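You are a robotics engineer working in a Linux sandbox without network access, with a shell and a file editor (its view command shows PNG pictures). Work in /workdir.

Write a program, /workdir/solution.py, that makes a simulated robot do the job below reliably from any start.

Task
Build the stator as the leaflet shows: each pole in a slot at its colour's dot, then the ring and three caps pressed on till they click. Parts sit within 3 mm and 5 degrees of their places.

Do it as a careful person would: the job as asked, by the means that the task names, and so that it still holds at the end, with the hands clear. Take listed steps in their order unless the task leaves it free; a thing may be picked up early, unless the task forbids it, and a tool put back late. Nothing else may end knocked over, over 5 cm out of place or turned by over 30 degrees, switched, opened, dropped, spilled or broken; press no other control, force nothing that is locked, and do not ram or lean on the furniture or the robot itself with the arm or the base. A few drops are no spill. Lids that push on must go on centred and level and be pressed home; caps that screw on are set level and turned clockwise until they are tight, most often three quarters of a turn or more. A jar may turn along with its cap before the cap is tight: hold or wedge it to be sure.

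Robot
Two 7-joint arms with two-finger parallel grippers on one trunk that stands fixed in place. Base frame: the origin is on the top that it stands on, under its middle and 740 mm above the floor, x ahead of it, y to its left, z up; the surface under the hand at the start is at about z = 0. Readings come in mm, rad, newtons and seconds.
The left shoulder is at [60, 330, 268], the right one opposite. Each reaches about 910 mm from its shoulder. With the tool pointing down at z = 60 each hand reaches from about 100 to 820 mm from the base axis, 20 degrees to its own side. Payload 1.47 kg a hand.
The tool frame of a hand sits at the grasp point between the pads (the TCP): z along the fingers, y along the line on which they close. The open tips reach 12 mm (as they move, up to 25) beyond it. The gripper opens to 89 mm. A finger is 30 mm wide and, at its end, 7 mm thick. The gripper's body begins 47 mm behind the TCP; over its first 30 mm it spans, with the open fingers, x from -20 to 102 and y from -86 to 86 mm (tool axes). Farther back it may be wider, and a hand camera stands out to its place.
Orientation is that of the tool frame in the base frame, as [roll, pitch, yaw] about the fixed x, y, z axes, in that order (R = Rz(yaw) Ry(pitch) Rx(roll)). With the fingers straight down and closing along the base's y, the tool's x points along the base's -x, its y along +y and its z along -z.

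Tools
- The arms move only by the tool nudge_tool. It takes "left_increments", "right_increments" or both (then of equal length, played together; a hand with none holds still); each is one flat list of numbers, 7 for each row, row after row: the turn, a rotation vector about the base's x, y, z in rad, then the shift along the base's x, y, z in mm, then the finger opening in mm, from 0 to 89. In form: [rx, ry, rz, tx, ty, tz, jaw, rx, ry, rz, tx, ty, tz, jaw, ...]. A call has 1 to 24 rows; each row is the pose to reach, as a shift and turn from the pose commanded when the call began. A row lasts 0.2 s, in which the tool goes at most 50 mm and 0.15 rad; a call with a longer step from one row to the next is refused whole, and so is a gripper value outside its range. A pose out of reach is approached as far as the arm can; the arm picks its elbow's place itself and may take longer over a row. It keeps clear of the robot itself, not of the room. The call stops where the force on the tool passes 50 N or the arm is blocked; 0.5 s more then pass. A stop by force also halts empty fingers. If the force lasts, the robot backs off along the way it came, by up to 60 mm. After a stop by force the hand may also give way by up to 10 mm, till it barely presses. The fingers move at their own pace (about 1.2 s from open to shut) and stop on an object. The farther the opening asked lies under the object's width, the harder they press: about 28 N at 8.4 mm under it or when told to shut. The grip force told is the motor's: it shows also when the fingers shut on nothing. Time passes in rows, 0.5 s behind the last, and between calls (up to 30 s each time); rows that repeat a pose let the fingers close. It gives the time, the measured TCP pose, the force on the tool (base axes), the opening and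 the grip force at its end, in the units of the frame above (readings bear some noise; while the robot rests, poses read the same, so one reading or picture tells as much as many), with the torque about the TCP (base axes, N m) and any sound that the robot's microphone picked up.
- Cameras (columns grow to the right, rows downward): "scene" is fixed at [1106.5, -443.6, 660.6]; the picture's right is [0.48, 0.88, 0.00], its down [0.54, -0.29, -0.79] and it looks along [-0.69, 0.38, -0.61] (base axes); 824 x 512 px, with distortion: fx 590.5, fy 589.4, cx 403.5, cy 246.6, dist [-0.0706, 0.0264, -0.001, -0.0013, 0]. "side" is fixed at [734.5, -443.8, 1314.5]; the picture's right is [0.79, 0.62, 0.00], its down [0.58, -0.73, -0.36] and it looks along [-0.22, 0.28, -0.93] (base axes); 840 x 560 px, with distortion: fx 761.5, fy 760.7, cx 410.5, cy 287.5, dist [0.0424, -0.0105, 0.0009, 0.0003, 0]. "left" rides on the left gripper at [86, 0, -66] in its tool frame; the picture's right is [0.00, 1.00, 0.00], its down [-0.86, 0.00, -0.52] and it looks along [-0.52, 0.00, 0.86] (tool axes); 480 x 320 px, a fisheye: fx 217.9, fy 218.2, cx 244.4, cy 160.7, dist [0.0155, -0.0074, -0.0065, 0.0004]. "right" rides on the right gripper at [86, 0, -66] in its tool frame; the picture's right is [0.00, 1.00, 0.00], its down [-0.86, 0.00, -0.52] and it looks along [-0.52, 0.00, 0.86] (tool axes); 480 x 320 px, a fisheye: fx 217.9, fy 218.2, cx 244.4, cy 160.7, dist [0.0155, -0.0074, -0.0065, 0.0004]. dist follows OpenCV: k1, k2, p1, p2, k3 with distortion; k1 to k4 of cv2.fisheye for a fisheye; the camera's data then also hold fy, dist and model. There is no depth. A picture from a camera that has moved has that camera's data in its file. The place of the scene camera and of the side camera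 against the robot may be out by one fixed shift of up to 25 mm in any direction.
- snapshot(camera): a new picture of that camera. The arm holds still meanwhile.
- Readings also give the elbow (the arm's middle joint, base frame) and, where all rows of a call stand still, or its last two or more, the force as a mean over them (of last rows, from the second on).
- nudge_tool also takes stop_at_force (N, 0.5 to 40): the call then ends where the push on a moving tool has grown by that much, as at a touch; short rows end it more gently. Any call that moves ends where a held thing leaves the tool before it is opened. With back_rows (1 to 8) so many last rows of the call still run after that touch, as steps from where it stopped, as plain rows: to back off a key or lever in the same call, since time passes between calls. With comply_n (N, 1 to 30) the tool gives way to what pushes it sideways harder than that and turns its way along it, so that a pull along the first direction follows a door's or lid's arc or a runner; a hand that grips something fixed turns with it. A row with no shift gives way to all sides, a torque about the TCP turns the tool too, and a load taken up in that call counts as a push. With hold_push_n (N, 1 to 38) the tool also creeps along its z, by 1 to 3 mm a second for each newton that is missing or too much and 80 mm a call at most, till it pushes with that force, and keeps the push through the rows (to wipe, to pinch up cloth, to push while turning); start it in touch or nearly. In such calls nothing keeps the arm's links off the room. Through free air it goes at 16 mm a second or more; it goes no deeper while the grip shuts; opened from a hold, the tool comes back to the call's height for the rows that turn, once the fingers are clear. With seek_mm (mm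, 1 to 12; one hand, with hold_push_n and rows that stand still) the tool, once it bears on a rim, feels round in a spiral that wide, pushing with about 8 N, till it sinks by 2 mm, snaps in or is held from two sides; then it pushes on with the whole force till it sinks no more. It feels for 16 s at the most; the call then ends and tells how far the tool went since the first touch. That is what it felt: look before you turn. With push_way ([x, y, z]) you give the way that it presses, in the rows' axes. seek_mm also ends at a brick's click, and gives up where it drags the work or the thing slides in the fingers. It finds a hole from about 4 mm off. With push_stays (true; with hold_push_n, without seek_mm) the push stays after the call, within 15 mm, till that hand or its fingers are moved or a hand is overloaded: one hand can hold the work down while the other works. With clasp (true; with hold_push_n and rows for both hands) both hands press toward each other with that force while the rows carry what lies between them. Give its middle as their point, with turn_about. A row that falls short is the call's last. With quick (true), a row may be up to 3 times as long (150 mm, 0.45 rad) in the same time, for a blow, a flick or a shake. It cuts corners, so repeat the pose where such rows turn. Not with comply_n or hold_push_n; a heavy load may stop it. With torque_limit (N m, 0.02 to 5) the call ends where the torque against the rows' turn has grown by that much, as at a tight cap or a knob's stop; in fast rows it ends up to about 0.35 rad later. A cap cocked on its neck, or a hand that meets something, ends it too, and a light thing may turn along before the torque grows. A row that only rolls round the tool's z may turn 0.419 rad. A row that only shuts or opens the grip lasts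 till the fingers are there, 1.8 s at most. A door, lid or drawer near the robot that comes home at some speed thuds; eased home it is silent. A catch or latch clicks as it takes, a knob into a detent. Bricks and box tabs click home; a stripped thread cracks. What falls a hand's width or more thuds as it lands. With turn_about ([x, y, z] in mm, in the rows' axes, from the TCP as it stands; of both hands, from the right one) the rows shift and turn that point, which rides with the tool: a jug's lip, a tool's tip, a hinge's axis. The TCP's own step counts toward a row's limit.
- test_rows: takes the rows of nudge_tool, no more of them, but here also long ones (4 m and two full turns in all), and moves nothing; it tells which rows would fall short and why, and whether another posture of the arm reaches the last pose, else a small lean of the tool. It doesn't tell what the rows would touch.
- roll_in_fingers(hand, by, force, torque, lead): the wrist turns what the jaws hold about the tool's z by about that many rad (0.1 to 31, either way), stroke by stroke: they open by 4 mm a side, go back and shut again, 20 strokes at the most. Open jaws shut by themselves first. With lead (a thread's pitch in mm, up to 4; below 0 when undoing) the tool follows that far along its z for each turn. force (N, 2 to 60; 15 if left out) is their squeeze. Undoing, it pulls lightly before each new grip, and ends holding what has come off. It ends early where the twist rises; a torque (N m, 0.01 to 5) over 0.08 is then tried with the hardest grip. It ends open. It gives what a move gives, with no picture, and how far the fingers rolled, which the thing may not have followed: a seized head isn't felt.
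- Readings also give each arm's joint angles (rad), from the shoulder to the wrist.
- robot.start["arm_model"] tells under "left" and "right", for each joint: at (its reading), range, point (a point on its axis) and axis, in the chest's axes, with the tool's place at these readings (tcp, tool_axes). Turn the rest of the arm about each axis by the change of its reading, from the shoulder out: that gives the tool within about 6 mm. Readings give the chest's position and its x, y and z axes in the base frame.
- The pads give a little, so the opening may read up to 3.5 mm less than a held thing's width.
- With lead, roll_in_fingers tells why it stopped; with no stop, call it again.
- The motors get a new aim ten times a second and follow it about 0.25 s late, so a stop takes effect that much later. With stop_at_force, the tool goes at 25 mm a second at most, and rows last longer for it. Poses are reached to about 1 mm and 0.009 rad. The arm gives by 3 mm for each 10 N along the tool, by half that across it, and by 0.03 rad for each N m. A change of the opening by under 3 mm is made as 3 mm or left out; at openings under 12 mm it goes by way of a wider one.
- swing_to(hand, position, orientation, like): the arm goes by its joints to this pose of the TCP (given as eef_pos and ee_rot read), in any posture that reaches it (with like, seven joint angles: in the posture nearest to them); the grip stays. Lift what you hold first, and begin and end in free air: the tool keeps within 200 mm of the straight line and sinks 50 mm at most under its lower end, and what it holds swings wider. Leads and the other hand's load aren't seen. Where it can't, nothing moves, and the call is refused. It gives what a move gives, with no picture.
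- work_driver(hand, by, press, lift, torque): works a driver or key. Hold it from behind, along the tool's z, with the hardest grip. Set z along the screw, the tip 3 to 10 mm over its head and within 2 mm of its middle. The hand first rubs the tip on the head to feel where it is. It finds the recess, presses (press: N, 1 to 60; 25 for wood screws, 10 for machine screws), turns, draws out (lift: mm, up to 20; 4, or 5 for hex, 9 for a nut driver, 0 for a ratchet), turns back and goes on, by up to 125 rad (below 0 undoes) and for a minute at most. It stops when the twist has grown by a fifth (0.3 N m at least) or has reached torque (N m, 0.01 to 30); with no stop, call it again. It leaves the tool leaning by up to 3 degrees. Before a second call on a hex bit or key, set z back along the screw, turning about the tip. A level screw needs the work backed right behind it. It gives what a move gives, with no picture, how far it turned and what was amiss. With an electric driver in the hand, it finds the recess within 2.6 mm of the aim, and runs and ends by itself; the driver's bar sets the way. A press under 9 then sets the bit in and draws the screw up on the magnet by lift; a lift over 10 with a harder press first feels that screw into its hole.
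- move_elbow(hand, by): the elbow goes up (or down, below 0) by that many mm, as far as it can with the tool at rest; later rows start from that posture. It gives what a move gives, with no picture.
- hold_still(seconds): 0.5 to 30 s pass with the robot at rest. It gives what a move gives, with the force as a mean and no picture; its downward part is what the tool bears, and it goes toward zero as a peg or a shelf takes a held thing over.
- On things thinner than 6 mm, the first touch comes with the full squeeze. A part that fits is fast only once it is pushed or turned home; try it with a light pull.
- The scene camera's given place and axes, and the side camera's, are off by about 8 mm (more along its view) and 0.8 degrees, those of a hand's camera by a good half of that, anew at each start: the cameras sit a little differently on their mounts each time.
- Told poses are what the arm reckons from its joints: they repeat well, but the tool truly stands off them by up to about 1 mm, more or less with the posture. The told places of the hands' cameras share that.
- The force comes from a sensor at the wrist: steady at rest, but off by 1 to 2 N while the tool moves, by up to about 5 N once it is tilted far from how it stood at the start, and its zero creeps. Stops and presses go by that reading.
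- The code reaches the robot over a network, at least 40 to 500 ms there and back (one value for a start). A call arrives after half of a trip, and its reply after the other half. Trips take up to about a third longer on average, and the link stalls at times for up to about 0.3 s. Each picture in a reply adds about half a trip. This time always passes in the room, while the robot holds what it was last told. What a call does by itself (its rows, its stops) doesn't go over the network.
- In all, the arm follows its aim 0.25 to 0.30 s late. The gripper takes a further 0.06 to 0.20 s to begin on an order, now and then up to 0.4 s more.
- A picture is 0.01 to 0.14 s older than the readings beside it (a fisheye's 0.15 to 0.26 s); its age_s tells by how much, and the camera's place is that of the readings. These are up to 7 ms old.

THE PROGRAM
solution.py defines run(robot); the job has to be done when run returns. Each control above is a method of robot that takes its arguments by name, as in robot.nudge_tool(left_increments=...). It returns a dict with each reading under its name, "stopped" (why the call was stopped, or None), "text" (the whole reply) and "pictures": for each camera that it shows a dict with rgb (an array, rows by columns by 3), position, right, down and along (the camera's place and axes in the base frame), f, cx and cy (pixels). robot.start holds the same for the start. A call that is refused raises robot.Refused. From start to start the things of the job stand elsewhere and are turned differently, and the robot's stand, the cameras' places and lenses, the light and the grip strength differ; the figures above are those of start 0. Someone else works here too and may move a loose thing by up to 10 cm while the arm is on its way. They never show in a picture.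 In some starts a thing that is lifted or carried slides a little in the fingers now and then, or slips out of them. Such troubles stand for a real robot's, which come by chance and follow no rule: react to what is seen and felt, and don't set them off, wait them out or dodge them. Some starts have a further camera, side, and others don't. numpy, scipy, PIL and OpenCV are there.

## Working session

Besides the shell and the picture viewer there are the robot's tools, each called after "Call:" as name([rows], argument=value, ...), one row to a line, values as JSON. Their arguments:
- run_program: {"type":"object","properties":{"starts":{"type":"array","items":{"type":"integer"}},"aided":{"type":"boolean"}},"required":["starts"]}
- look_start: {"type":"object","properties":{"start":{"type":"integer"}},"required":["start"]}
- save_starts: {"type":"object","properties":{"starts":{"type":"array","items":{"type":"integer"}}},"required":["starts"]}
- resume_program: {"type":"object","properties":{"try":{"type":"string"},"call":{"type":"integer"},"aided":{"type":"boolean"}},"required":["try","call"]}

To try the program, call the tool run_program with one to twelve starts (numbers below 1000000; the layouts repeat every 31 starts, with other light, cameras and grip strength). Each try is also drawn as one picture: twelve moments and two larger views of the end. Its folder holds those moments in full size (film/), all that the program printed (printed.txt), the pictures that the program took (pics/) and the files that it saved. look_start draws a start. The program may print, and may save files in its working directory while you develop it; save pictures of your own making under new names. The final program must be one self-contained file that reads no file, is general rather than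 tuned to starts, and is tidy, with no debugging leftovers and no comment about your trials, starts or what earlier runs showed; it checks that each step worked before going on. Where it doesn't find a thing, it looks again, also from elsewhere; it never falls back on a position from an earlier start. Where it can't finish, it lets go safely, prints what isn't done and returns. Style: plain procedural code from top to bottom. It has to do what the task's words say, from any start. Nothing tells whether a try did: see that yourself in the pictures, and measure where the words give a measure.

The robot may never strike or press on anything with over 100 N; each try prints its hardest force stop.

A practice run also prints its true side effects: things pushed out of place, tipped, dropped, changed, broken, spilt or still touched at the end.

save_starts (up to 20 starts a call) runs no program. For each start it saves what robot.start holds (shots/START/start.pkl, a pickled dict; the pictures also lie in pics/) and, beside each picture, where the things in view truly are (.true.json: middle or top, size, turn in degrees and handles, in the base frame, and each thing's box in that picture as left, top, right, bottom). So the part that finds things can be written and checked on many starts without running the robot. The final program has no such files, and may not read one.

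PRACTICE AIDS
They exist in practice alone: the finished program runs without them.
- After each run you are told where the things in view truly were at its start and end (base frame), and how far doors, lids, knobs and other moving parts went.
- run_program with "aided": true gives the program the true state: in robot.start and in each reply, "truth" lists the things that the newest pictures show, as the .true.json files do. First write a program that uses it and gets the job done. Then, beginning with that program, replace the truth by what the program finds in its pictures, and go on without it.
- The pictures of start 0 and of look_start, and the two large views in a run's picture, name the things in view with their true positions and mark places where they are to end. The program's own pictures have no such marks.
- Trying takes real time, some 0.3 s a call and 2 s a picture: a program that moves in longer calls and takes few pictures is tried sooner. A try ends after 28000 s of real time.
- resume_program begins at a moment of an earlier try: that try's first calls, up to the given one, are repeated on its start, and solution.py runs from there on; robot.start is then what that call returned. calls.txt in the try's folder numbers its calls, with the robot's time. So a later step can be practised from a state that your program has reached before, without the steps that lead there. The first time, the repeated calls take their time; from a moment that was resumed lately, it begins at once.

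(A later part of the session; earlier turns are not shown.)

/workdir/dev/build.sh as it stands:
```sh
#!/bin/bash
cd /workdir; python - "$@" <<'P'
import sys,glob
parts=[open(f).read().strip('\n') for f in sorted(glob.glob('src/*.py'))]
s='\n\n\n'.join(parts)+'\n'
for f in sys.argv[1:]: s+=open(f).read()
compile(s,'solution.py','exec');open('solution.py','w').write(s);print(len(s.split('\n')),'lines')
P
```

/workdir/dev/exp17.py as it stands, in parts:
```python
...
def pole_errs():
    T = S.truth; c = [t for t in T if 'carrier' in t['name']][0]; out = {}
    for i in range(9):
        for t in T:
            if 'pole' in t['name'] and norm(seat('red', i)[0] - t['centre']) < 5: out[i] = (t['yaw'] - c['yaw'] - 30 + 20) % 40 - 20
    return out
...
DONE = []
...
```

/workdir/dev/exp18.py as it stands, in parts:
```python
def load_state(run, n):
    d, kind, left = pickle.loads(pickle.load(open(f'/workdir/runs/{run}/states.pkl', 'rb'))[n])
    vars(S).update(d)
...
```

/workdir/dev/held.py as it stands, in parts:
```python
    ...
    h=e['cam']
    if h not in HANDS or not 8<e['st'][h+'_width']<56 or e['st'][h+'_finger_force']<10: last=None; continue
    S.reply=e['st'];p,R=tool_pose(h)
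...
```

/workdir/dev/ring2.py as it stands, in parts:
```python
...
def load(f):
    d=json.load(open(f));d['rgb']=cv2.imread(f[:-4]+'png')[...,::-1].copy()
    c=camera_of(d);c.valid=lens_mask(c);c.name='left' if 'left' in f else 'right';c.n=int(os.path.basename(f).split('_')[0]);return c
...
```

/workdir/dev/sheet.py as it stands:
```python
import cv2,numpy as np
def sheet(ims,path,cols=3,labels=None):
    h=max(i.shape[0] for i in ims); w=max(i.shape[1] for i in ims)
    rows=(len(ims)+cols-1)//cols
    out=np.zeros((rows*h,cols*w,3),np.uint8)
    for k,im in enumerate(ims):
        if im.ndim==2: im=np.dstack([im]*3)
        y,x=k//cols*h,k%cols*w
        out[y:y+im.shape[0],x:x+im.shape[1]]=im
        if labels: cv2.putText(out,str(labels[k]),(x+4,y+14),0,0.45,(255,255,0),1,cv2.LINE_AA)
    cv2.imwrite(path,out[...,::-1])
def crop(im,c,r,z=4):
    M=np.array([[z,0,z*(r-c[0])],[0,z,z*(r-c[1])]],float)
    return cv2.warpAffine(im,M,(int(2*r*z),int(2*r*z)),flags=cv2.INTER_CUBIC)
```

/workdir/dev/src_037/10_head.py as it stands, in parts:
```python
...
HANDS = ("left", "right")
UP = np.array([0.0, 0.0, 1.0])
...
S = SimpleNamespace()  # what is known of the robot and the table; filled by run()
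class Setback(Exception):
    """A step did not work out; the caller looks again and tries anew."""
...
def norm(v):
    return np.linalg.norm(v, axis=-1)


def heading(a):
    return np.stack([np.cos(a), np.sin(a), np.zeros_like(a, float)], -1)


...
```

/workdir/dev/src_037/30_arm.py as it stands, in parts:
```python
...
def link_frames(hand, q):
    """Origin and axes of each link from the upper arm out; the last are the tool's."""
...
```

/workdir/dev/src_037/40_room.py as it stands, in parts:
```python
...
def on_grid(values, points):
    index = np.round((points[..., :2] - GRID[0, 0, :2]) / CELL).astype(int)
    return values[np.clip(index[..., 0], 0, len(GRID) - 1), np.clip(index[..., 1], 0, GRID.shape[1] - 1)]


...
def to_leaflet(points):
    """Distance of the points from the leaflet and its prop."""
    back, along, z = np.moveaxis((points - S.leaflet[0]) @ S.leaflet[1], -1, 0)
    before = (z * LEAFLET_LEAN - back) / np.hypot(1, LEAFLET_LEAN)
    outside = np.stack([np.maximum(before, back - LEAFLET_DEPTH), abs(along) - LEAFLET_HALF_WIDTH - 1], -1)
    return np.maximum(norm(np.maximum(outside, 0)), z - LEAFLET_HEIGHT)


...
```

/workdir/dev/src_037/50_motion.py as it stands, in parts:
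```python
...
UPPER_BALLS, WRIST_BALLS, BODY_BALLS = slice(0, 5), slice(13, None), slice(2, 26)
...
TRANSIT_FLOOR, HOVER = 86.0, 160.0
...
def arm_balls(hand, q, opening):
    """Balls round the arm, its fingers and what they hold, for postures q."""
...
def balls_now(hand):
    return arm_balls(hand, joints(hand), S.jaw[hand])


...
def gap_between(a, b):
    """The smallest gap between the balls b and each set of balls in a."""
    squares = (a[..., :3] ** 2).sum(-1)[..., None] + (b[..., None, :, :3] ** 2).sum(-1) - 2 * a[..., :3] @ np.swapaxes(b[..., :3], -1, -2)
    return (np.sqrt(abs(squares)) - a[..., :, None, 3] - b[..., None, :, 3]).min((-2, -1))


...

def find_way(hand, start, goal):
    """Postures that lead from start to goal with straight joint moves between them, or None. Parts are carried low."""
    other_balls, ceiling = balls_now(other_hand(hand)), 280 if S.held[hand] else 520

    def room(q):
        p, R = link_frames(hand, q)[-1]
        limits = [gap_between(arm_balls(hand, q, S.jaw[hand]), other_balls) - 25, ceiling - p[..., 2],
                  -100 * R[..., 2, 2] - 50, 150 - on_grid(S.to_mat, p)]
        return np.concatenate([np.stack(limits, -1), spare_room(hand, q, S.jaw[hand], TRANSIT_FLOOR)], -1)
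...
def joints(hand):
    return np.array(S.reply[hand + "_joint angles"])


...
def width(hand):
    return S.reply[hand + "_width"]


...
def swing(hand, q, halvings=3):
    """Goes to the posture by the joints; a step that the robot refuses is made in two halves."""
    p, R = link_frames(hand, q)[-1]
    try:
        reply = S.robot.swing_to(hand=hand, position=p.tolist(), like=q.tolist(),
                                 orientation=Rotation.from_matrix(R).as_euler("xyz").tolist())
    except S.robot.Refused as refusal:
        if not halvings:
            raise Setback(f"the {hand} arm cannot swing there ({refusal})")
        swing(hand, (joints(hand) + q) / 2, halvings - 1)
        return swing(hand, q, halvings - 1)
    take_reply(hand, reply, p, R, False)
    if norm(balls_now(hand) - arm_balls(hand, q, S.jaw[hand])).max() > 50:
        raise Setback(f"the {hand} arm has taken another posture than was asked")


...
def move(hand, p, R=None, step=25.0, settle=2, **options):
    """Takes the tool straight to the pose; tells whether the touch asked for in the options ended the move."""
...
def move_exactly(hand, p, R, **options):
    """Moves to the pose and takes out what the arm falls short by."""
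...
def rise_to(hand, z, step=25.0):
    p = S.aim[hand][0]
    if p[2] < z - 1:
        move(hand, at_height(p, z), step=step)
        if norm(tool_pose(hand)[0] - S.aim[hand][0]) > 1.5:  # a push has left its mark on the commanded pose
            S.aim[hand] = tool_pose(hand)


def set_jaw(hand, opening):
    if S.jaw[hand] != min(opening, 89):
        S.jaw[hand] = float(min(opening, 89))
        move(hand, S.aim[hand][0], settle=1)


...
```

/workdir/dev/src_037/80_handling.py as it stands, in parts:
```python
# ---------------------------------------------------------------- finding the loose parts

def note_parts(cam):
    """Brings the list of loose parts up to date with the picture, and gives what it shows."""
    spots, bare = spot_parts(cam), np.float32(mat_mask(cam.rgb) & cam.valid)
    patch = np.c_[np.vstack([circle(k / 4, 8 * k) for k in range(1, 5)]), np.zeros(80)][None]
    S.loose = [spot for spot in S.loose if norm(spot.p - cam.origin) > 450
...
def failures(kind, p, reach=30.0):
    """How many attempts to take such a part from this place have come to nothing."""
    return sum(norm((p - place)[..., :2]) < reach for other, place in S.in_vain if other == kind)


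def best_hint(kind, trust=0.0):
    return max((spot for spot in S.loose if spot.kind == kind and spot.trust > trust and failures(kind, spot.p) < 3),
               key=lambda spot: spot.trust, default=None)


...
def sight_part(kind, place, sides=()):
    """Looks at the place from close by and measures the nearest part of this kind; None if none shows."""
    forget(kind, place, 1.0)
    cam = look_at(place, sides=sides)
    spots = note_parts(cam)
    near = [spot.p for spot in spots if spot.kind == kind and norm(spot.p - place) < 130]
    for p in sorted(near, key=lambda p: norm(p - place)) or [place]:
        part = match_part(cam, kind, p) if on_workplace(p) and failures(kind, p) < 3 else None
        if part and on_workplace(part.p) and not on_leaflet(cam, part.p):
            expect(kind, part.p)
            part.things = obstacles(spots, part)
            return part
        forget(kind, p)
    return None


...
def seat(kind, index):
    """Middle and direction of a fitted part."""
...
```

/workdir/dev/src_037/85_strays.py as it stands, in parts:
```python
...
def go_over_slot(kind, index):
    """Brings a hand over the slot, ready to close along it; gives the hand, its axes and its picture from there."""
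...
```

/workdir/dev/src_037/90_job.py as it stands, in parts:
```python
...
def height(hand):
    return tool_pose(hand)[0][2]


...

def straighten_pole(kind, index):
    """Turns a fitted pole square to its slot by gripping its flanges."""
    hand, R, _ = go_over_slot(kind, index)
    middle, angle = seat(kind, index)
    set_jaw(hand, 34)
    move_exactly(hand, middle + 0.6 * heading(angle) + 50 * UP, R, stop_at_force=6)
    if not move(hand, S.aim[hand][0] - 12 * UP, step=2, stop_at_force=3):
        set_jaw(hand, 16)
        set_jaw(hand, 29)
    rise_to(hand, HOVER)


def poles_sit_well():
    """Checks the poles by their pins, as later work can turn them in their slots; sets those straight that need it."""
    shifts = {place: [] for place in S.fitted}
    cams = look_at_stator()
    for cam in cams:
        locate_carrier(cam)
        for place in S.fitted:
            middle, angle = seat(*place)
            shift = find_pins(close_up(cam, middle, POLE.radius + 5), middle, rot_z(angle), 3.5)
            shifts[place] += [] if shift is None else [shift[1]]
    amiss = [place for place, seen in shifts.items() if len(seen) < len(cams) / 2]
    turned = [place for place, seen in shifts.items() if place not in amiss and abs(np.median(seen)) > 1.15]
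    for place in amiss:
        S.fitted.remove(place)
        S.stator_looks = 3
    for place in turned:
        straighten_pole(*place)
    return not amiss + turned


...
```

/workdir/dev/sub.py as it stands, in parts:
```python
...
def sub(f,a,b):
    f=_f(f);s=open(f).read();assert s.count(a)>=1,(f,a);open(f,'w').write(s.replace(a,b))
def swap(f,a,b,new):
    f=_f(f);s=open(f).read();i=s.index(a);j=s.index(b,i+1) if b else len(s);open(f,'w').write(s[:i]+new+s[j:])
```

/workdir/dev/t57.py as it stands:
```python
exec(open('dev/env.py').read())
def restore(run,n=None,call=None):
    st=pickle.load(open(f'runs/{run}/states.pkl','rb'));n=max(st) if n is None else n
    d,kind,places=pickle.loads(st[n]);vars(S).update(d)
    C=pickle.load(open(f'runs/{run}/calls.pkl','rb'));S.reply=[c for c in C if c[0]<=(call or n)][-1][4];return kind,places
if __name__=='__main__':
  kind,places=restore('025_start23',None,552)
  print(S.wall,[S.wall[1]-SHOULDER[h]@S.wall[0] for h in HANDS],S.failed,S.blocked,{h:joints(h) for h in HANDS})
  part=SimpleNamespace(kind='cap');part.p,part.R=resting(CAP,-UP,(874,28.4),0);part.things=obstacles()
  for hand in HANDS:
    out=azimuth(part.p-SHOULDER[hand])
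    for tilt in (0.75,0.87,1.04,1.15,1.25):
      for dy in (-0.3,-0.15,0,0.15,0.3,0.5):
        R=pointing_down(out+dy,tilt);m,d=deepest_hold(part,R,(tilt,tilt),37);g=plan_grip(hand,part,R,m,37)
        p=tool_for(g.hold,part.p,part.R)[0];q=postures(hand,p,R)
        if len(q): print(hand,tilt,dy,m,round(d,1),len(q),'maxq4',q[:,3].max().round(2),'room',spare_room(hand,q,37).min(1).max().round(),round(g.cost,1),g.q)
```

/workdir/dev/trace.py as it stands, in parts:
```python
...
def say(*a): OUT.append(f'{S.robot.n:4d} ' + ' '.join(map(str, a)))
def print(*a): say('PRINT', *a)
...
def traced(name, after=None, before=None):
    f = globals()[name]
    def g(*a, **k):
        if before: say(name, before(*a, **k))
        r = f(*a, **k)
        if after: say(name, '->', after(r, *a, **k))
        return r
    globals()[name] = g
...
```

```bash
cd /workdir; dev/build.sh; grep PROBE runs/039*/trace.txt
```

```text
1948 lines
   9 PROBE right True 25 0 True [46.5  0.8 77.5] [-0.   0.1  0.7] [0.11, 0.11, -0.01]
  12 PROBE right True 26 0 True [46.9 -0.2 77.8] [-0.1 -0.3  0.9] [0.12, 0.18, 0.01]
  15 PROBE right True 27 0 False [48.2 -0.3 69.1] [ 0.5 -0.1  0.2] [0.11, 0.13, 0.0]
  18 PROBE right True 28 0 False [48.3  0.2 69. ] [-0.1 -0.5 -0.1] [0.09, 0.09, 0.0]
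  22 PROBE right True 29 0 True [51.3  0.4 73.8] [-0.6 -0.3  1.6] [0.09, 0.15, 0.01]
  26 PROBE right True 24 0 True [45.1  0.1 77.7] [0.3 0.  0.9] [0.1, 0.15, 0.01]
  30 PROBE right True 23 0 True [44.5  0.8 77.3] [0.2 0.2 1.1] [0.08, 0.16, 0.01]
  34 PROBE right True 22 0 True [43.6  0.6 79.2] [1.1 0.2 0. ] [0.1, 0.19, 0.0]
  38 PROBE right True 21 0 True [42.1  0.4 79.8] [-0.1 -0.2  0.5] [0.11, 0.14, 0.01]
  41 PROBE right True 20 0 True [41.2 -0.  80.5] [-0.2 -0.2 -0.1] [0.12, 0.08, 0.01]
  45 PROBE right True 25 2 True [46.   2.6 77.3] [0.4 0.1 0.3] [0.1, 0.16, 0.01]
  48 PROBE right True 26 2 True [48.1  2.3 74.6] [ 1.5  0.1 -0.9] [0.1, 0.08, -0.02]
  52 PROBE right True 27 2 False [48.1  1.3 69.2] [-0.4  0.1 -0.3] [0.07, 0.08, 0.0]
  56 PROBE right True 25 -2 True [45.8 -1.5 77.5] [-0.3 -0.3  0.7] [0.14, 0.12, 0.01]
  59 PROBE right True 26 -2 True [46.9 -2.5 77.5] [-0.2 -0.2  0.7] [0.09, 0.13, 0.0]
  63 PROBE right True 27 -2 True [48.2 -2.1 72.3] [ 0.  -0.1 -0.3] [0.1, 0.1, 0.0]
  73 PROBE right False 25 0 True [46.6 -0.1 69.5] [1.8 0.6 0.3] [0.07, 0.15, -0.01]
  77 PROBE right False 26 0 False [47.  -0.  68.3] [ 0.   0.  -0.1] [0.12, 0.12, -0.01]
  80 PROBE right False 27 0 False [47.8 -0.1 69.4] [ 0.  -0.3  0.1] [0.11, 0.08, 0.0]
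  83 PROBE right False 28 0 True [49.   0.3 73.2] [ 0.2 -0.3  0.1] [0.1, 0.11, 0.0]
  86 PROBE right False 29 0 True [50.2  0.3 73.8] [0.5 0.1 0.8] [0.09, 0.11, 0.0]
  89 PROBE right False 24 0 True [44.8  0.2 76.2] [-0.   0.4  1. ] [0.09, 0.14, -0.02]
  92 PROBE right False 23 0 True [44.9 -0.1 76.4] [0.1 0.4 0.4] [0.08, 0.06, -0.03]
  96 PROBE right False 22 0 True [43.5 -0.7 79. ] [1.7 0.1 0.4] [0.07, 0.08, -0.01]
 100 PROBE right False 21 0 True [43.3 -0.7 79.3] [ 0.8 -0.6  0.3] [0.12, 0.08, 0.01]
 103 PROBE right False 20 0 True [40.5  0.4 80.1] [-0.1  0.1  0.5] [0.06, 0.06, 0.0]
 106 PROBE right False 25 2 True [45.6  2.4 70.1] [ 0.5 -0.1 -0.6] [0.1, 0.04, -0.02]
 109 PROBE right False 26 2 False [47.   2.  69.3] [-0.1 -0.3 -0.3] [0.08, 0.08, -0.01]
 113 PROBE right False 27 2 True [48.4  1.9 73.5] [-0.4 -0.1  0.6] [0.07, 0.11, 0.01]
 116 PROBE right False 25 -2 True [46.2 -2.  76.1] [0.5 0.1 0.2] [0.04, 0.07, 0.01]
 120 PROBE right False 26 -2 False [47.4 -2.2 69.4] [-0.   0.2  0.3] [0.06, 0.05, -0.01]
 123 PROBE right False 27 -2 False [47.4 -2.1 69.1] [-0.1  0.1 -0.2] [0.07, 0.06, 0.0]
 135 PROBE left False 25 0 False [45.4 -0.4 69.2] [0.  0.1 0.8] [0.12, 0.03, -0.02]
 138 PROBE left False 26 0 False [47.1  0.1 69.2] [-0.6 -0.1  0.2] [0.14, 0.15, -0.01]
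 141 PROBE left False 27 0 False [47.7  0.  69.2] [ 0.2 -0.1  0.1] [0.12, 0.09, -0.01]
 144 PROBE left False 28 0 True [48.9  0.1 72.5] [0.4 0.4 0.1] [0.1, 0.06, -0.01]
 148 PROBE left False 29 0 True [49.5  0.1 72. ] [-0.1  0.1  0. ] [0.1, 0.12, -0.01]
 152 PROBE left False 24 0 False [44.9  0.3 68.7] [-0.3 -0.1  0. ] [0.1, 0.12, -0.02]
 156 PROBE left False 23 0 False [44.3 -0.  69.2] [-0.6 -0.1 -0.2] [0.14, 0.13, -0.01]
 159 PROBE left False 22 0 True [42.6 -0.1 78.8] [ 0.5 -0.2  0.3] [0.12, 0.08, -0.02]
 162 PROBE left False 21 0 True [42.3 -0.1 79.4] [0.3 0.1 0.1] [0.14, 0.09, -0.02]
 165 PROBE left False 20 0 True [40.7 -0.2 80.2] [-0.1 -0.1  0.6] [0.1, 0.06, -0.01]
 169 PROBE left False 25 2 False [45.9  2.  69.1] [ 0.1 -0.1  0.5] [0.14, 0.09, -0.02]
 173 PROBE left False 26 2 False [46.9  1.7 68.9] [-0.1  0.4 -0.1] [0.14, 0.04, -0.02]
 176 PROBE left False 27 2 False [48.1  2.1 69. ] [-0.  -0.1 -0.8] [0.13, 0.08, -0.01]
 179 PROBE left False 25 -2 False [46.3 -1.6 68.8] [0.  0.3 0.2] [0.14, 0.06, -0.01]
 183 PROBE left False 26 -2 False [46.9 -2.2 69.2] [0.2 0.1 0.7] [0.12, 0.12, -0.02]
 186 PROBE left False 27 -2 False [47.8 -1.8 69.1] [-0.4 -0.1 -0.2] [0.15, 0.15, -0.03]
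```

```bash
cd /workdir; cat src/40_room.py; ls dev/swings.pkl dev/rooms.pkl; grep -l "find_way" dev/*.py
```

```text
# ---------------------------------------------------------------- the room

CELL = 5.0
GRID = np.stack(np.meshgrid(np.arange(-300, 1200, CELL), np.arange(-900, 1000, CELL), [0.0], indexing="ij"), -1)[:, :, 0]
LEAFLET_HALF_WIDTH, LEAFLET_HEIGHT, LEAFLET_DEPTH, LEAFLET_LEAN = 213.0, 268.0, 195.0, 0.56
LEAFLET_SLOPE = np.array([LEAFLET_LEAN, 0, 1]) / np.hypot(1, LEAFLET_LEAN)
BIN_HEIGHT = 110.0
WORKPLACE = 680.0  # what lies farther than this from the carrier belongs to other jobs


def on_grid(values, points):
    index = np.round((points[..., :2] - GRID[0, 0, :2]) / CELL).astype(int)
    return values[np.clip(index[..., 0], 0, len(GRID) - 1), np.clip(index[..., 1], 0, GRID.shape[1] - 1)]


def disc(radius):
    return cv2.getStructuringElement(cv2.MORPH_ELLIPSE, (2 * int(radius) + 1,) * 2)


def near_robot(points, reach=70):
    """Whether the points lie close to the foot of an arm or of the mast."""
    return np.min([norm((points - foot)[..., :2]) for foot in (np.zeros(3), *SHOULDER.values())], 0) < reach


def to_leaflet(points):
    """Distance of the points from the leaflet and its prop."""
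    back, along, z = np.moveaxis((points - S.leaflet[0]) @ S.leaflet[1], -1, 0)
    before = (z * LEAFLET_LEAN - back) / np.hypot(1, LEAFLET_LEAN)
    outside = np.stack([np.maximum(before, back - LEAFLET_DEPTH), abs(along) - LEAFLET_HALF_WIDTH - 1], -1)
    return np.maximum(norm(np.maximum(outside, 0)), z - LEAFLET_HEIGHT)


def on_leaflet(cam, p):
    """Whether the camera sees the leaflet, with its drawings of parts, when it looks towards p."""
    return to_leaflet(np.linspace(cam.origin, p, 60)).min() <= 0


def mat_mask(rgb):
    """Pixels that show the green mat, lit or in shadow."""
    r, g, b = np.moveaxis(np.log(cv2.GaussianBlur(np.float32(rgb), (0, 0), 0.7) + 6), -1, 0)
    greenish = (g - r > 0.13) & (g - b > 0.06)
    if greenish.sum() < 100:
        return greenish
    return (g - r > 0.55 * np.median((g - r)[greenish])) & (g - b > 0.4 * np.median((g - b)[greenish]))


def fit_leaflet(cams):
    """Moves the leaflet's outline onto the edge between paper and mat in the pictures."""
    # Points of the outline, each with its directions onto the paper and onto the mat.
    edge, inwards, outwards = np.moveaxis(np.array(
        [((0, along, 0), LEAFLET_SLOPE, (-1, 0, 0)) for along in np.linspace(-200, 200, 17)]
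        + [(up * LEAFLET_SLOPE + (0, side * LEAFLET_HALF_WIDTH, 0), (0, -side, 0), (0, side, 0))
           for up in range(15, 160, 25) for side in (-1, 1)]), 1, 0)
    layers = [cv2.GaussianBlur(np.float32(np.dstack([mat, ~mat & (cam.rgb.max(2) > 50)])), (0, 0), 0.7)
              for cam in cams for mat in [mat_mask(cam.rgb)]]
    shifts = np.stack(np.meshgrid(*[np.arange(-2, 3)] * 3), -1).reshape(-1, 3)
    for step in (10, 10, 5, 2.5, 1.2):
        foot, axes = S.leaflet
        feet, turned = foot + step * shifts[:, :2] @ axes.T[:2], rot_z(step * shifts[:, 2] / 200) @ axes
        paper, mat = (feet[:, None] + np.vstack([edge + reach * step * way for reach in (0.5, 1, 2)]) @ np.swapaxes(turned, 1, 2)
                      for way in (inwards, outwards))
        best = np.argmax(sum((look_up(cam, layer, paper)[..., 1] * look_up(cam, layer, mat)[..., 0]).sum(1)
                             for cam, layer in zip(cams, layers)) - 1e-3 * norm(shifts))
        S.leaflet = (feet[best], turned[best])


def map_room(cams, workplace):
    """Finds the mat, the leaflet, the partition and the bins. A point seen against the mat is free."""
    levels = (0, 50, 100, 150)
    free, paper, bright, seen = np.zeros((4, len(levels)) + GRID.shape[:2])
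    for cam in cams:
        mat, high, low = mat_mask(cam.rgb), cam.rgb.max(2), cam.rgb.min(2)
        layers = np.float32(np.dstack([mat, low > np.median(cam.rgb[..., 1]) * 0.9,
                                       (high > 50) & (low < 0.35 * high) & ~mat, high > 50]))
        for i, z in enumerate(levels):
            found = look_up(cam, layers, GRID + z * UP)
            free[i] = np.maximum(free[i], found[..., 0])
            paper[i] += found[..., 1]
            bright[i] += found[..., 2]
            seen[i] += found[..., 3]
    paper, bright = paper / np.maximum(seen, 1), bright / np.maximum(seen, 1)
    pieces = cv2.connectedComponents(cv2.morphologyEx(np.uint8(free[0] > 0.5), cv2.MORPH_CLOSE, disc(2)))[1]
    mat = pieces == np.argmax(np.bincount(pieces[pieces > 0]))
    S.to_mat = cv2.distanceTransform(np.uint8(~mat), cv2.DIST_L2, 5) * CELL
    S.mat_depth = cv2.distanceTransform(np.uint8(mat), cv2.DIST_L2, 5) * CELL
    bins = cv2.morphologyEx(np.uint8((bright[0] > 0.5) & ~mat), cv2.MORPH_OPEN, disc(8))
    S.to_bins = np.minimum(cv2.distanceTransform(1 - bins, cv2.DIST_L2, 5), 1000) * CELL

    # The leaflet: a leaning board of paper that faces the workplace, with free room before its foot and beside it.
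    rim = GRID[(S.to_mat > 0) & (S.to_mat < 2 * CELL) & (norm(GRID - workplace) < 700)]
    best = -np.inf
    for yaw in np.radians(np.arange(0, 360, 3)):
        back, along = heading(yaw), heading(yaw + np.pi / 2)
        foot = rim[(rim - workplace) @ back > 0.5 * norm(rim - workplace)]
        across = np.linspace(-1, 1, 9)[:, None] * (LEAFLET_HALF_WIDTH - 12) * along
        beside = np.array([[-1], [1]]) * (LEAFLET_HALF_WIDTH + 10) * along
        score = on_grid(free[0], foot[:, None] + across - 10 * back).sum(1)
        for z, is_free, is_board in zip(levels, free, paper - free):
            board = foot[:, None] + (z * LEAFLET_LEAN + 10) * back
            score += (3 if z else 6) * on_grid(is_free, board + beside).sum(1) + on_grid(is_board, board + across).sum(1)
        if len(foot) and score.max() > best:
            best, S.leaflet = score.max(), (foot[np.argmax(score)], rot_z(yaw))
    fit_leaflet(cams)

    # The partition: the longest straight edge of the mat behind the leaflet.
    normals = heading(azimuth(S.leaflet[1][:, 0]) + np.radians(np.arange(-35, 35.1, 0.5)))
    reach = GRID[mat] @ normals.T
    edge = np.percentile(reach, 99.8, axis=0)
    k = np.argmax((reach > edge - 15).sum(0))
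    S.wall = (normals[k], edge[k])


dev/rooms.pkl
dev/swings.pkl
dev/t23.py
dev/t58.py
```

```bash
cd /workdir; cat dev/t58.py; echo ------; cat dev/t23.py; echo -----; cat dev/env.py; ls runs | tail -30
```

```text
__name__='x';exec(open('dev/t57.py').read())
kind,places=restore('025_start23',None,448)
start=joints('left');print(start,joints('right'))
S.reply=dict(S.reply);S.reply['right_joint angles']=S.resting['right'][np.argmin(link_frames('right',S.resting['right'])[-1][0][:,1])]
for g in S.failed['left'][::2]:
    t0=time.process_time();w=find_way('left',start,g);p,R=link_frames('left',g)[-1]
    print(g,p,spare_room('left',g,89,TRANSIT_FLOOR),spare_room('left',g,60,TRANSIT_FLOOR),w and len(w),round(time.process_time()-t0,1))
    if not w: print(spare_room('left',np.linspace(start,g,12),60,TRANSIT_FLOOR).T.round())
------
exec(open('dev/env.py').read())
def state(run,n):
    L=setup(run);C=pickle.load(open(f'runs/{run}/calls.pkl','rb'))
    S.reply=[c for c in C if c[0]<=n][-1][4];S.jaw={h:max(70,width(h)) for h in HANDS};print({h:(joints(h),tool_pose(h)[0]) for h in HANDS},S.leaflet[0])
    return L
def room(hand,q):
    other=other_hand(hand);ob=arm_balls(other,joints(other),S.jaw[other])
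    p, R = link_frames(hand, q)[-1]
    return np.stack([clearance(hand, q, S.jaw[hand], TRANSIT_FLOOR), 520 - p[..., 2], -100 * R[..., 2, 2] - 50,gap_between(arm_balls(hand, q, S.jaw[hand]), ob) - 10,150 - on_grid(S.to_mat, p)],-1)
if __name__=='__main__':
    state('013_start26',101)
    for spot in ((136,61,15),(175,247,15)):
      for _ in range(3):
        h,q=viewpoint(HANDS,np.array(spot),HOVER,());t=time.time();w=find_way(h,joints(h),q)
        print(h,q,link_frames(h,q)[-1][0],room(h,q),room(h,joints(h)),room(h,steps_between(joints(h),q)).min(0),w and len(w),round(time.time()-t,1))
    state('013_start20',303)
    for spot in ((291,468,15),(101,224,15),(430,46,15)):
        h,q=viewpoint(HANDS,np.array(spot),HOVER,());t=time.time();w=find_way(h,joints(h),q)
        print(h,q,link_frames(h,q)[-1][0],room(h,q),room(h,joints(h)),room(h,steps_between(joints(h),q)).min(0),w and len(w),round(time.time()-t,1))
    print(room('left',joints('left')))
-----
import sys,glob,pickle,json,time; sys.path.insert(0,'/workdir/dev')
from sheet import sheet,crop
for f in sorted(glob.glob('/workdir/src/*.py')): exec(compile(open(f).read(),f,'exec'))
np.set_printoptions(precision=2,suppress=True,linewidth=200)
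exec(open('/workdir/dev/ov.py').read())
035_start20
035_start26
035_start4
036_start1009
036_start1010
036_start1011
036_start1012
036_start1013
036_start1014
036_start1015
036_start1016
036_start1017
036_start1018
036_start1019
036_start1020
037_start1021
037_start1022
037_start1023
037_start1024
037_start1025
037_start1026
037_start1027
037_start1028
037_start1029
037_start1030
037_start1031
037_start1032
038_start1022
038_start1028
039_start1022
```

```bash
cd /workdir; python - <<'P'
exec(open('dev/sub.py').read())
sub('50_motion.py',"""        p, R = link_frames(hand, q)[-1]
        limits = [gap_between(arm_balls(hand, q, S.jaw[hand]), other_balls) - 25, ceiling - p[..., 2],
                  -100 * R[..., 2, 2] - 50, 150 - on_grid(S.to_mat, p)]
""","""        (p, R), balls = link_frames(hand, q)[-1], arm_balls(hand, q, S.jaw[hand])
        limits = [gap_between(balls, other_balls) - 25, ceiling - p[..., 2], -100 * R[..., 2, 2] - 50, 150 - on_grid(S.to_mat, p),
                  (to_leaflet(balls[..., :3]) - balls[..., 3])[..., WRIST_BALLS].min(-1) - 30]
""")
sub('50_motion.py',"norm(balls_now(hand) - arm_balls(hand, q, S.jaw[hand])).max() > 50","norm(balls_now(hand) - arm_balls(hand, q, S.jaw[hand]))[UPPER_BALLS.stop:].max() > 50")
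sub('80_handling.py',"""spot.trust > trust and failures(kind, spot.p) < 3),
               key=lambda spot: spot.trust, default=None)""","""spot.trust > trust and failures(kind, spot.p) < PATIENCE),
               key=lambda spot: (failures(kind, spot.p) < 3, spot.trust), default=None)""")
sub('80_handling.py',"failures(kind, p) < 3 else None","failures(kind, p) < PATIENCE else None")
sub('80_handling.py',"""the loose parts

def note_parts""","""the loose parts

PATIENCE = 5  # attempts on one part before the table is searched for another


def note_parts""")
swap('90_job.py',"def straighten_pole","def poles_sit_well",'''def straighten_pole(kind, index):
    """Turns a fitted pole square to its slot by gripping its flanges; the inner finger feels for the gap beside the shaft."""
    hand, R, _ = go_over_slot(kind, index)
    (middle, angle), outwards = seat(kind, index), 1.1
    set_jaw(hand, 33)
    for _ in range(4):
        move_exactly(hand, middle + outwards * heading(angle) + 54 * UP, R, stop_at_force=6)
        move(hand, S.aim[hand][0] - 16 * UP, step=2, stop_at_force=3)
        short = height(hand) - middle[2] - 38
        if short < 1.8:
            set_jaw(hand, 16)
            set_jaw(hand, 29)
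            break
        outwards += 1.1 if short > 7 else -0.8  # high up it has met the shaft, lower down the poles beside
        rise_to(hand, middle[2] + 58)
    rise_to(hand, HOVER)


''')
P
ls runs/*/calls.pkl | sed 's/.*runs.//;s/.calls.pkl//' | tail -45 | tr '\n' ' '; nproc
```

```text
018_start26 018_start29 018_start3 018_start5 018_start8 021_start13 021_start17 021_start18 021_start19 021_start23 021_start27 021_start29 021_start3 021_start4 021_start5 021_start6 021_start8 025_start0 025_start17 025_start23 025_start27 025_start3 025_start7 026_start23 027_start10 027_start11 027_start12 027_start14 027_start2 027_start9 028_start14 029_start14 030_start12 031_start12 031_start5 032_start5 032_start9 033_start14 033_start9 035_start20 035_start26 035_start4 038_start1022 038_start1028 039_start1022 2
```

```bash
cd /workdir; cat > dev/t80.py <<'P'
exec(open('dev/env.py').read())
new_way=find_way
src=open('dev/src_037/50_motion.py').read();i=src.index('def find_way');j=src.index('# ------',i)
exec(src[i:j].replace('def find_way','def old_way'))
import os
runs=[r for r in sorted(os.listdir('runs')) if r[:3] in('021','025','027','035','038') and os.path.exists(f'runs/{r}/states.pkl')]
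runs=runs[int(sys.argv[1])::2]
tot=np.zeros(7)
for run in runs:
    st=pickle.load(open(f'runs/{run}/states.pkl','rb'))
    if not st: continue
    d=pickle.loads(st[min(st)])[0];vars(S).update(d);S.held=dict.fromkeys(HANDS);S.random=np.random.default_rng(0)
    C=[c for c in pickle.load(open(f'runs/{run}/calls.pkl','rb')) if c[0]>min(st)]
    out=np.zeros(7);k=1
    while k<len(C):
        if C[k][1]!='swing_to': k+=1;continue
        h=C[k][2]['hand'];k0=k
        while k<len(C) and C[k][1]=='swing_to' and C[k][2]['hand']==h:k+=1
        S.reply=C[k0-1][4];goal=np.array(C[k-1][2]['like']);S.jaw={g:width(g) for g in HANDS}
        S.held[h]=SimpleNamespace(kind='red',p=np.array([0,0,37.5])) if 15<width(h)<26 and S.reply[h+'_finger_force']>10 else None
        t=time.process_time();a=old_way(h,joints(h),goal);t1=time.process_time();b=new_way(h,joints(h),goal);t2=time.process_time()
        out+=(1,a is None,b is None,t1-t,t2-t1,len(a or []),len(b or []))
        S.held[h]=None
    print(run,out,flush=True);tot+=out
print(tot)
P
(timeout 550 python dev/t80.py 0 > /tmp/a0.txt 2>&1 &  timeout 550 python dev/t80.py 1 > /tmp/a1.txt 2>&1; wait); cat /tmp/a0.txt /tmp/a1.txt
```

```text
021_start13 [55.    0.    0.    0.89  1.04 62.   63.  ]
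021_start18 [66.    0.    0.    7.62 11.1  83.   86.  ]
021_start23 [122.     0.     0.    12.48  12.04 157.   163.  ]
021_start29 [ 91.     0.     0.     2.1    2.18 106.   106.  ]
021_start4 [52.    0.    0.    0.74  0.78 58.   58.  ]
021_start6 [66.    0.    0.    1.19  1.23 74.   76.  ]
025_start0 [66.    0.    0.    1.41  1.56 76.   75.  ]
025_start23 [84.    0.    0.    1.17  1.23 91.   91.  ]
025_start3 [57.    0.    0.    1.47  1.6  66.   69.  ]
027_start10 [599.     1.     2.   186.66 182.34 959.   972.  ]
027_start12 [179.     0.     0.     3.37   3.86 197.   200.  ]
027_start2 [272.     0.     0.     8.24   9.09 317.   327.  ]
035_start20 [ 99.     0.     0.     3.24   4.61 125.   128.  ]
035_start4 [73.    0.    0.    1.59  2.71 79.   80.  ]
038_start1028 [ 96.     0.     0.     5.78   7.16 125.   133.  ]
[1977.      1.      2.    237.94  242.53 2575.   2627.  ]
021_start17 [439.     0.     0.     8.65   9.57 486.   490.  ]
021_start19 [53.    0.    0.    0.88  0.9  61.   60.  ]
021_start27 [168.     1.     1.    26.03  24.68 197.   201.  ]
021_start3 [747.    0.    0.   44.4  46.1 886.  909. ]
021_start5 [55.    0.    0.    1.82  1.66 64.   63.  ]
021_start8 [68.    0.    0.    0.86  0.95 73.   74.  ]
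025_start17 [53.    0.    0.    0.75  0.78 61.   61.  ]
025_start27 [ 99.     0.     0.     1.75   2.19 114.   117.  ]
025_start7 [62.    0.    0.    0.92  0.98 71.   71.  ]
027_start11 [251.     0.     0.     4.2    4.38 278.   275.  ]
027_start14 [278.     0.     0.     5.16   5.48 312.   311.  ]
027_start9 [162.     0.     0.     2.55   2.59 178.   180.  ]
035_start26 [77.    0.    0.    3.22  4.78 94.   96.  ]
038_start1022 [69.    0.    0.    1.43  1.7  80.   81.  ]
[2581.      1.      1.    102.63  106.74 2955.   2989.  ]
```

```bash
cd /workdir; cat >> dev/exp17.py <<'P'
_fit_all = fit_all
def fit_all(kinds):
    if 'ring' in kinds: say('FINAL', pole_errs()); raise Setback('test over')
    _fit_all(kinds)
traced('move', lambda r, h, p, R=None, **k: f'{r} {height(h):.1f}' if DONE and k.get('stop_at_force') == 3 else '')
P
dev/build.sh dev/trace.py dev/exp17.py
```

```text
2057 lines
```

Call:
run_program(starts=[1,7,15,22,16,24], aided=true)

```text
start 1: the program ran to its end; ended at 1200 s after 670 calls; force stops 0; side effects: none; picture: runs/040_start1/film.png
truly, at the start (base frame, mm): stator carrier middle [546.0, -11.0, 32.0], turned -84.0 degrees; red stator pole middle [373.0, -154.0, 19.0], turned 117.0 degrees; yellow stator pole middle [747.0, -131.0, 19.0], turned -166.0 degrees; blue stator pole middle [254.0, -56.0, 19.0], turned 105.0 degrees; red stator pole middle [541.0, -147.0, 19.0], turned 34.0 degrees; yellow stator pole middle [492.0, 115.0, 19.0], turned -121.0 degrees; blue stator pole middle [675.0, -111.0, 19.0], turned -176.0 degrees; red stator pole middle [160.0, -109.0, 19.0], turned -91.0 degrees; yellow stator pole middle [416.0, 10.0, 19.0], turned -123.0 degrees; blue stator pole middle [683.0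, 17.0, 19.0], turned -118.0 degrees; connection ring middle [302.0, 147.0, 14.0], turned 65.0 degrees; masking cap middle [756.0, -6.0, 9.0], turned 61.0 degrees; masking cap middle [852.0, 49.0, 9.0], turned -80.0 degrees; masking cap middle [800.0, 121.0, 9.0], turned 19.0 degrees; stator leaflet middle [583.0, 295.0, 133.0], turned -8.0 degrees
truly, at the end (base frame, mm): stator carrier middle [545.0, -10.0, 32.0], turned -84.0 degrees; red stator pole middle [504.0, -15.0, 31.0], turned -174.0 degrees; yellow stator pole middle [586.0, -21.0, 31.0], turned -14.0 degrees; blue stator pole middle [583.0, 8.0, 31.0], turned 26.0 degrees; red stator pole middle [563.0, 28.0, 31.0], turned 66.0 degrees; yellow stator pole middle [516.0, -41.0, 31.0], turned -134.0 degrees; blue stator pole middle [510.0, 13.0, 31.0], turned 146.0 degrees; red stator pole middle [570.0, -45.0, 31.0], turned -54.0 degrees; yellow stator pole middle [535.0, 30.0, 31.0], turned 102.0 degrees; blue stator pole middle [543.0, -52.0, 31.0], turned -94.0 degrees; connection ring middle [302.0, 147.0, 14.0], turned 65.0 degrees; masking cap middle [756.0, -6.0, 9.0], turned 61.0 degrees; masking cap middle [852.0, 49.0, 9.0], turned -80.0 degrees; masking cap middle [800.0, 121.0, 9.0], turned 19.0 degrees; stator leaflet middle [583.0, 295.0, 133.0], turned -8.0 degrees
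calls 670 pics 119 cpu 135 4 prints;  668 PRINT Not done, as test over: 1 x ring, 3 x cap.

start 7: the program ran to its end; ended at 934 s after 514 calls; force stops 0; side effects: none; picture: runs/040_start7/film.png
truly, at the start (base frame, mm): stator carrier middle [559.0, -16.0, 32.0], turned -2.0 degrees; red stator pole middle [529.0, -211.0, 19.0], turned -61.0 degrees; yellow stator pole middle [777.0, -68.0, 19.0], turned -95.0 degrees; blue stator pole middle [415.0, -111.0, 19.0], turned 25.0 degrees; red stator pole middle [545.0, -137.0, 19.0], turned -141.0 degrees; yellow stator pole middle [432.0, 70.0, 19.0], turned 42.0 degrees; blue stator pole middle [715.0, -116.0, 19.0], turned -64.0 degrees; red stator pole middle [243.0, -92.0, 19.0], turned -162.0 degrees; yellow stator pole middle [407.0, -24.0, 19.0], turned -57.0 degrees; blue stator pole middle [678.0, 66.0, 19.0], turned -106.0 degrees; connection ring middle [291.0, 171.0, 14.0], turned -43.0 degrees; masking cap middle [740.0, 88.0, 9.0], turned 76.0 degrees; masking cap middle [790.0, -20.0, 9.0], turned -36.0 degrees; masking cap middle [820.0, 91.0, 9.0], turned 76.0 degrees; stator leaflet middle [602.0, 311.0, 133.0], turned -17.0 degrees
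truly, at the end (base frame, mm): stator carrier middle [559.0, -16.0, 32.0], turned -2.0 degrees; red stator pole middle [597.0, 4.0, 31.0], turned 28.0 degrees; yellow stator pole middle [518.0, -21.0, 31.0], turned -173.0 degrees; blue stator pole middle [600.0, -24.0, 31.0], turned -13.0 degrees; red stator pole middle [557.0, -58.0, 31.0], turned -92.0 degrees; yellow stator pole middle [575.0, 23.0, 31.0], turned 68.0 degrees; blue stator pole middle [547.0, 24.0, 31.0], turned 107.0 degrees; red stator pole middle [524.0, 6.0, 31.0], turned 148.0 degrees; yellow stator pole middle [585.0, -49.0, 31.0], turned -52.0 degrees; blue stator pole middle [532.0, -47.0, 31.0], turned -131.0 degrees; connection ring middle [291.0, 171.0, 14.0], turned -43.0 degrees; masking cap middle [740.0, 88.0, 9.0], turned 76.0 degrees; masking cap middle [790.0, -20.0, 9.0], turned -36.0 degrees; masking cap middle [820.0, 91.0, 9.0], turned 76.0 degrees; stator leaflet middle [602.0, 311.0, 133.0], turned -17.0 degrees
calls 514 pics 94 cpu 96 2 prints;  512 PRINT Not done, as test over: 1 x ring, 3 x cap.

start 15: the program ran to its end; ended at 2034 s after 941 calls; force stops 0; side effects: none; picture: runs/040_start15/film.png
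truly, at the start (base frame, mm): stator carrier middle [284.0, 317.0, 32.0], turned 93.0 degrees; red stator pole middle [138.0, 410.0, 19.0], turned -5.0 degrees; yellow stator pole middle [241.0, 122.0, 19.0], turned -27.0 degrees; blue stator pole middle [225.0, 500.0, 19.0], turned -11.0 degrees; red stator pole middle [463.0, 234.0, 19.0], turned -4.0 degrees; yellow stator pole middle [447.0, 443.0, 19.0], turned 17.0 degrees; blue stator pole middle [224.0, 180.0, 19.0], turned 90.0 degrees; red stator pole middle [237.0, 560.0, 19.0], turned -108.0 degrees; yellow stator pole middle [374.0, 432.0, 19.0], turned 15.0 degrees; blue stator pole middle [343.0, 200.0, 19.0], turned -21.0 degrees; connection ring middle [382.0, 538.0, 14.0], turned 26.0 degrees; masking cap middle [322.0, 110.0, 9.0], turned -67.0 degrees; masking cap middle [357.0, -84.0, 9.0], turned -119.0 degrees; masking cap middle [424.0, 37.0, 9.0], turned 130.0 degrees; stator leaflet middle [621.0, 221.0, 133.0], turned -90.0 degrees; blue stator bench bin middle [705.0, -120.0, 50.0], turned -88.0 degrees
truly, at the end (base frame, mm): stator carrier middle [281.0, 317.0, 32.0], turned 94.0 degrees; red stator pole middle [262.0, 280.0, 31.0], turned -117.0 degrees; yellow stator pole middle [242.0, 330.0, 31.0], turned 163.0 degrees; blue stator pole middle [286.0, 359.0, 31.0], turned 85.0 degrees; red stator pole middle [323.0, 320.0, 31.0], turned 4.0 degrees; yellow stator pole middle [291.0, 277.0, 31.0], turned -76.0 degrees; blue stator pole middle [243.0, 301.0, 31.0], turned -156.0 degrees; red stator pole middle [258.0, 353.0, 31.0], turned 124.0 degrees; yellow stator pole middle [312.0, 347.0, 31.0], turned 44.0 degrees; blue stator pole middle [316.0, 292.0, 31.0], turned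 -36.0 degrees; connection ring middle [382.0, 538.0, 14.0], turned 26.0 degrees; masking cap middle [322.0, 110.0, 9.0], turned -67.0 degrees; masking cap middle [357.0, -84.0, 9.0], turned -119.0 degrees; masking cap middle [424.0, 37.0, 9.0], turned 130.0 degrees; stator leaflet middle [621.0, 221.0, 133.0], turned -90.0 degrees
calls 941 pics 126 cpu 200 3 prints;  939 PRINT Not done, as test over: 1 x ring, 3 x cap.

start 22: the program ran to its end; ended at 1677 s after 974 calls; force stops 0; side effects: none; picture: runs/040_start22/film.png
truly, at the start (base frame, mm): stator carrier middle [313.0, 266.0, 32.0], turned -89.0 degrees; red stator pole middle [191.0, 435.0, 19.0], turned -79.0 degrees; yellow stator pole middle [435.0, 163.0, 19.0], turned 117.0 degrees; blue stator pole middle [348.0, 511.0, 19.0], turned 157.0 degrees; red stator pole middle [428.0, 228.0, 19.0], turned 9.0 degrees; yellow stator pole middle [418.0, 426.0, 19.0], turned -6.0 degrees; blue stator pole middle [211.0, 137.0, 19.0], turned 115.0 degrees; red stator pole middle [269.0, 651.0, 19.0], turned 54.0 degrees; yellow stator pole middle [431.0, 318.0, 19.0], turned 16.0 degrees; blue stator pole middle [415.0, 31.0, 19.0], turned 153.0 degrees; connection ring middle [429.0, 534.0, 14.0], turned -42.0 degrees; masking cap middle [259.0, 36.0, 9.0], turned 14.0 degrees; masking cap middle [466.0, -97.0, 9.0], turned -18.0 degrees; masking cap middle [328.0, 61.0, 9.0], turned 118.0 degrees; stator leaflet middle [632.0, 241.0, 133.0], turned -88.0 degrees
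truly, at the end (base frame, mm): stator carrier middle [313.0, 267.0, 32.0], turned -89.0 degrees; red stator pole middle [333.0, 303.0, 31.0], turned 62.0 degrees; yellow stator pole middle [352.0, 253.0, 31.0], turned -18.0 degrees; blue stator pole middle [352.0, 282.0, 31.0], turned 21.0 degrees; red stator pole middle [335.0, 230.0, 31.0], turned -60.0 degrees; yellow stator pole middle [304.0, 309.0, 31.0], turned 101.0 degrees; blue stator pole middle [307.0, 226.0, 31.0], turned -98.0 degrees; red stator pole middle [270.0, 266.0, 31.0], turned -179.0 degrees; yellow stator pole middle [281.0, 239.0, 31.0], turned -139.0 degrees; blue stator pole middle [280.0, 292.0, 31.0], turned 141.0 degrees; connection ring middle [429.0, 534.0, 14.0], turned -42.0 degrees; masking cap middle [259.0, 36.0, 9.0], turned 14.0 degrees; masking cap middle [466.0, -97.0, 9.0], turned -18.0 degrees; masking cap middle [328.0, 61.0, 9.0], turned 118.0 degrees; stator leaflet middle [632.0, 241.0, 133.0], turned -88.0 degrees
calls 974 pics 139 cpu 186 6 prints;  972 PRINT Not done, as test over: 1 x ring, 3 x cap.

start 16: the program ran to its end; ended at 1593 s after 892 calls; force stops 0; side effects: none; picture: runs/040_start16/film.png
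truly, at the start (base frame, mm): stator carrier middle [212.0, -38.0, 32.0], turned -81.0 degrees; red stator pole middle [114.0, 98.0, 19.0], turned 45.0 degrees; yellow stator pole middle [339.0, -184.0, 19.0], turned 52.0 degrees; blue stator pole middle [157.0, 197.0, 19.0], turned -163.0 degrees; red stator pole middle [252.0, -165.0, 19.0], turned -77.0 degrees; yellow stator pole middle [337.0, 63.0, 19.0], turned -1.0 degrees; blue stator pole middle [94.0, -169.0, 19.0], turned -167.0 degrees; red stator pole middle [210.0, 287.0, 19.0], turned -127.0 degrees; yellow stator pole middle [215.0, 87.0, 19.0], turned -147.0 degrees; blue stator pole middle [308.0, -288.0, 19.0], turned 30.0 degrees; connection ring middle [338.0, 258.0, 14.0], turned 83.0 degrees; masking cap middle [135.0, -218.0, 9.0], turned -49.0 degrees; masking cap middle [239.0, -336.0, 9.0], turned -63.0 degrees; masking cap middle [389.0, -260.0, 9.0], turned 65.0 degrees; stator leaflet middle [550.0, -38.0, 133.0], turned -85.0 degrees; blue stator bench bin middle [605.0, -470.0, 50.0], turned -88.0 degrees
truly, at the end (base frame, mm): stator carrier middle [212.0, -38.0, 32.0], turned -81.0 degrees; red stator pole middle [227.0, 2.0, 31.0], turned 70.0 degrees; yellow stator pole middle [254.0, -46.0, 31.0], turned -11.0 degrees; blue stator pole middle [176.0, -17.0, 31.0], turned 150.0 degrees; red stator pole middle [238.0, -70.0, 31.0], turned -51.0 degrees; yellow stator pole middle [198.0, 2.0, 31.0], turned 109.0 degrees; blue stator pole middle [212.0, -79.0, 31.0], turned -91.0 degrees; red stator pole middle [171.0, -44.0, 31.0], turned -171.0 degrees; yellow stator pole middle [185.0, -69.0, 31.0], turned -131.0 degrees; blue stator pole middle [248.0, -17.0, 31.0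], turned 29.0 degrees; connection ring middle [338.0, 258.0, 14.0], turned 83.0 degrees; masking cap middle [135.0, -218.0, 9.0], turned -49.0 degrees; masking cap middle [239.0, -336.0, 9.0], turned -63.0 degrees; masking cap middle [389.0, -260.0, 9.0], turned 65.0 degrees; stator leaflet middle [550.0, -38.0, 133.0], turned -85.0 degrees; blue stator bench bin middle [605.0, -470.0, 50.0], turned -88.0 degrees
calls 887 pics 137 cpu 238 8 prints;  886 PRINT Not done, as test over: 1 x ring, 3 x cap.

start 24: the program ran to its end; ended at 1189 s after 635 calls; force stops 0; side effects: none; picture: runs/040_start24/film.png
truly, at the start (base frame, mm): stator carrier middle [326.0, 237.0, 32.0], turned 123.0 degrees; red stator pole middle [213.0, 407.0, 19.0], turned -123.0 degrees; yellow stator pole middle [265.0, 63.0, 19.0], turned -89.0 degrees; blue stator pole middle [281.0, 494.0, 19.0], turned -4.0 degrees; red stator pole middle [336.0, 89.0, 19.0], turned 9.0 degrees; yellow stator pole middle [377.0, 452.0, 19.0], turned 28.0 degrees; blue stator pole middle [112.0, 130.0, 19.0], turned 60.0 degrees; red stator pole middle [182.0, 494.0, 19.0], turned 175.0 degrees; yellow stator pole middle [287.0, 380.0, 19.0], turned 163.0 degrees; blue stator pole middle [503.0, 105.0, 19.0], turned -111.0 degrees; connection ring middle [374.0, 536.0, 14.0], turned 54.0 degrees; masking cap middle [366.0, -33.0, 9.0], turned -44.0 degrees; masking cap middle [251.0, -32.0, 9.0], turned 163.0 degrees; masking cap middle [307.0, -16.0, 9.0], turned -170.0 degrees; stator leaflet middle [563.0, 363.0, 133.0], turned -92.0 degrees; blue stator bench bin middle [655.0, -170.0, 50.0], turned -88.0 degrees
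truly, at the end (base frame, mm): stator carrier middle [326.0, 237.0, 32.0], turned 123.0 degrees; red stator pole middle [361.0, 260.0, 31.0], turned 33.0 degrees; yellow stator pole middle [354.0, 206.0, 31.0], turned -47.0 degrees; blue stator pole middle [368.0, 232.0, 31.0], turned -7.0 degrees; red stator pole middle [328.0, 194.0, 31.0], turned -87.0 degrees; yellow stator pole middle [286.0, 228.0, 31.0], turned -168.0 degrees; blue stator pole middle [310.0, 275.0, 31.0], turned 113.0 degrees; red stator pole middle [288.0, 256.0, 31.0], turned 153.0 degrees; yellow stator pole middle [339.0, 278.0, 31.0], turned 73.0 degrees; blue stator pole middle [301.0, 204.0, 31.0], turned -127.0 degrees; connection ring middle [374.0, 536.0, 14.0], turned 54.0 degrees; masking cap middle [366.0, -33.0, 9.0], turned -44.0 degrees; masking cap middle [251.0, -32.0, 9.0], turned 163.0 degrees; masking cap middle [307.0, -16.0, 9.0], turned -170.0 degrees; stator leaflet middle [563.0, 363.0, 133.0], turned -92.0 degrees
calls 635 pics 100 cpu 112 1 prints;  633 PRINT Not done, as test over: 1 x ring, 3 x cap.
```

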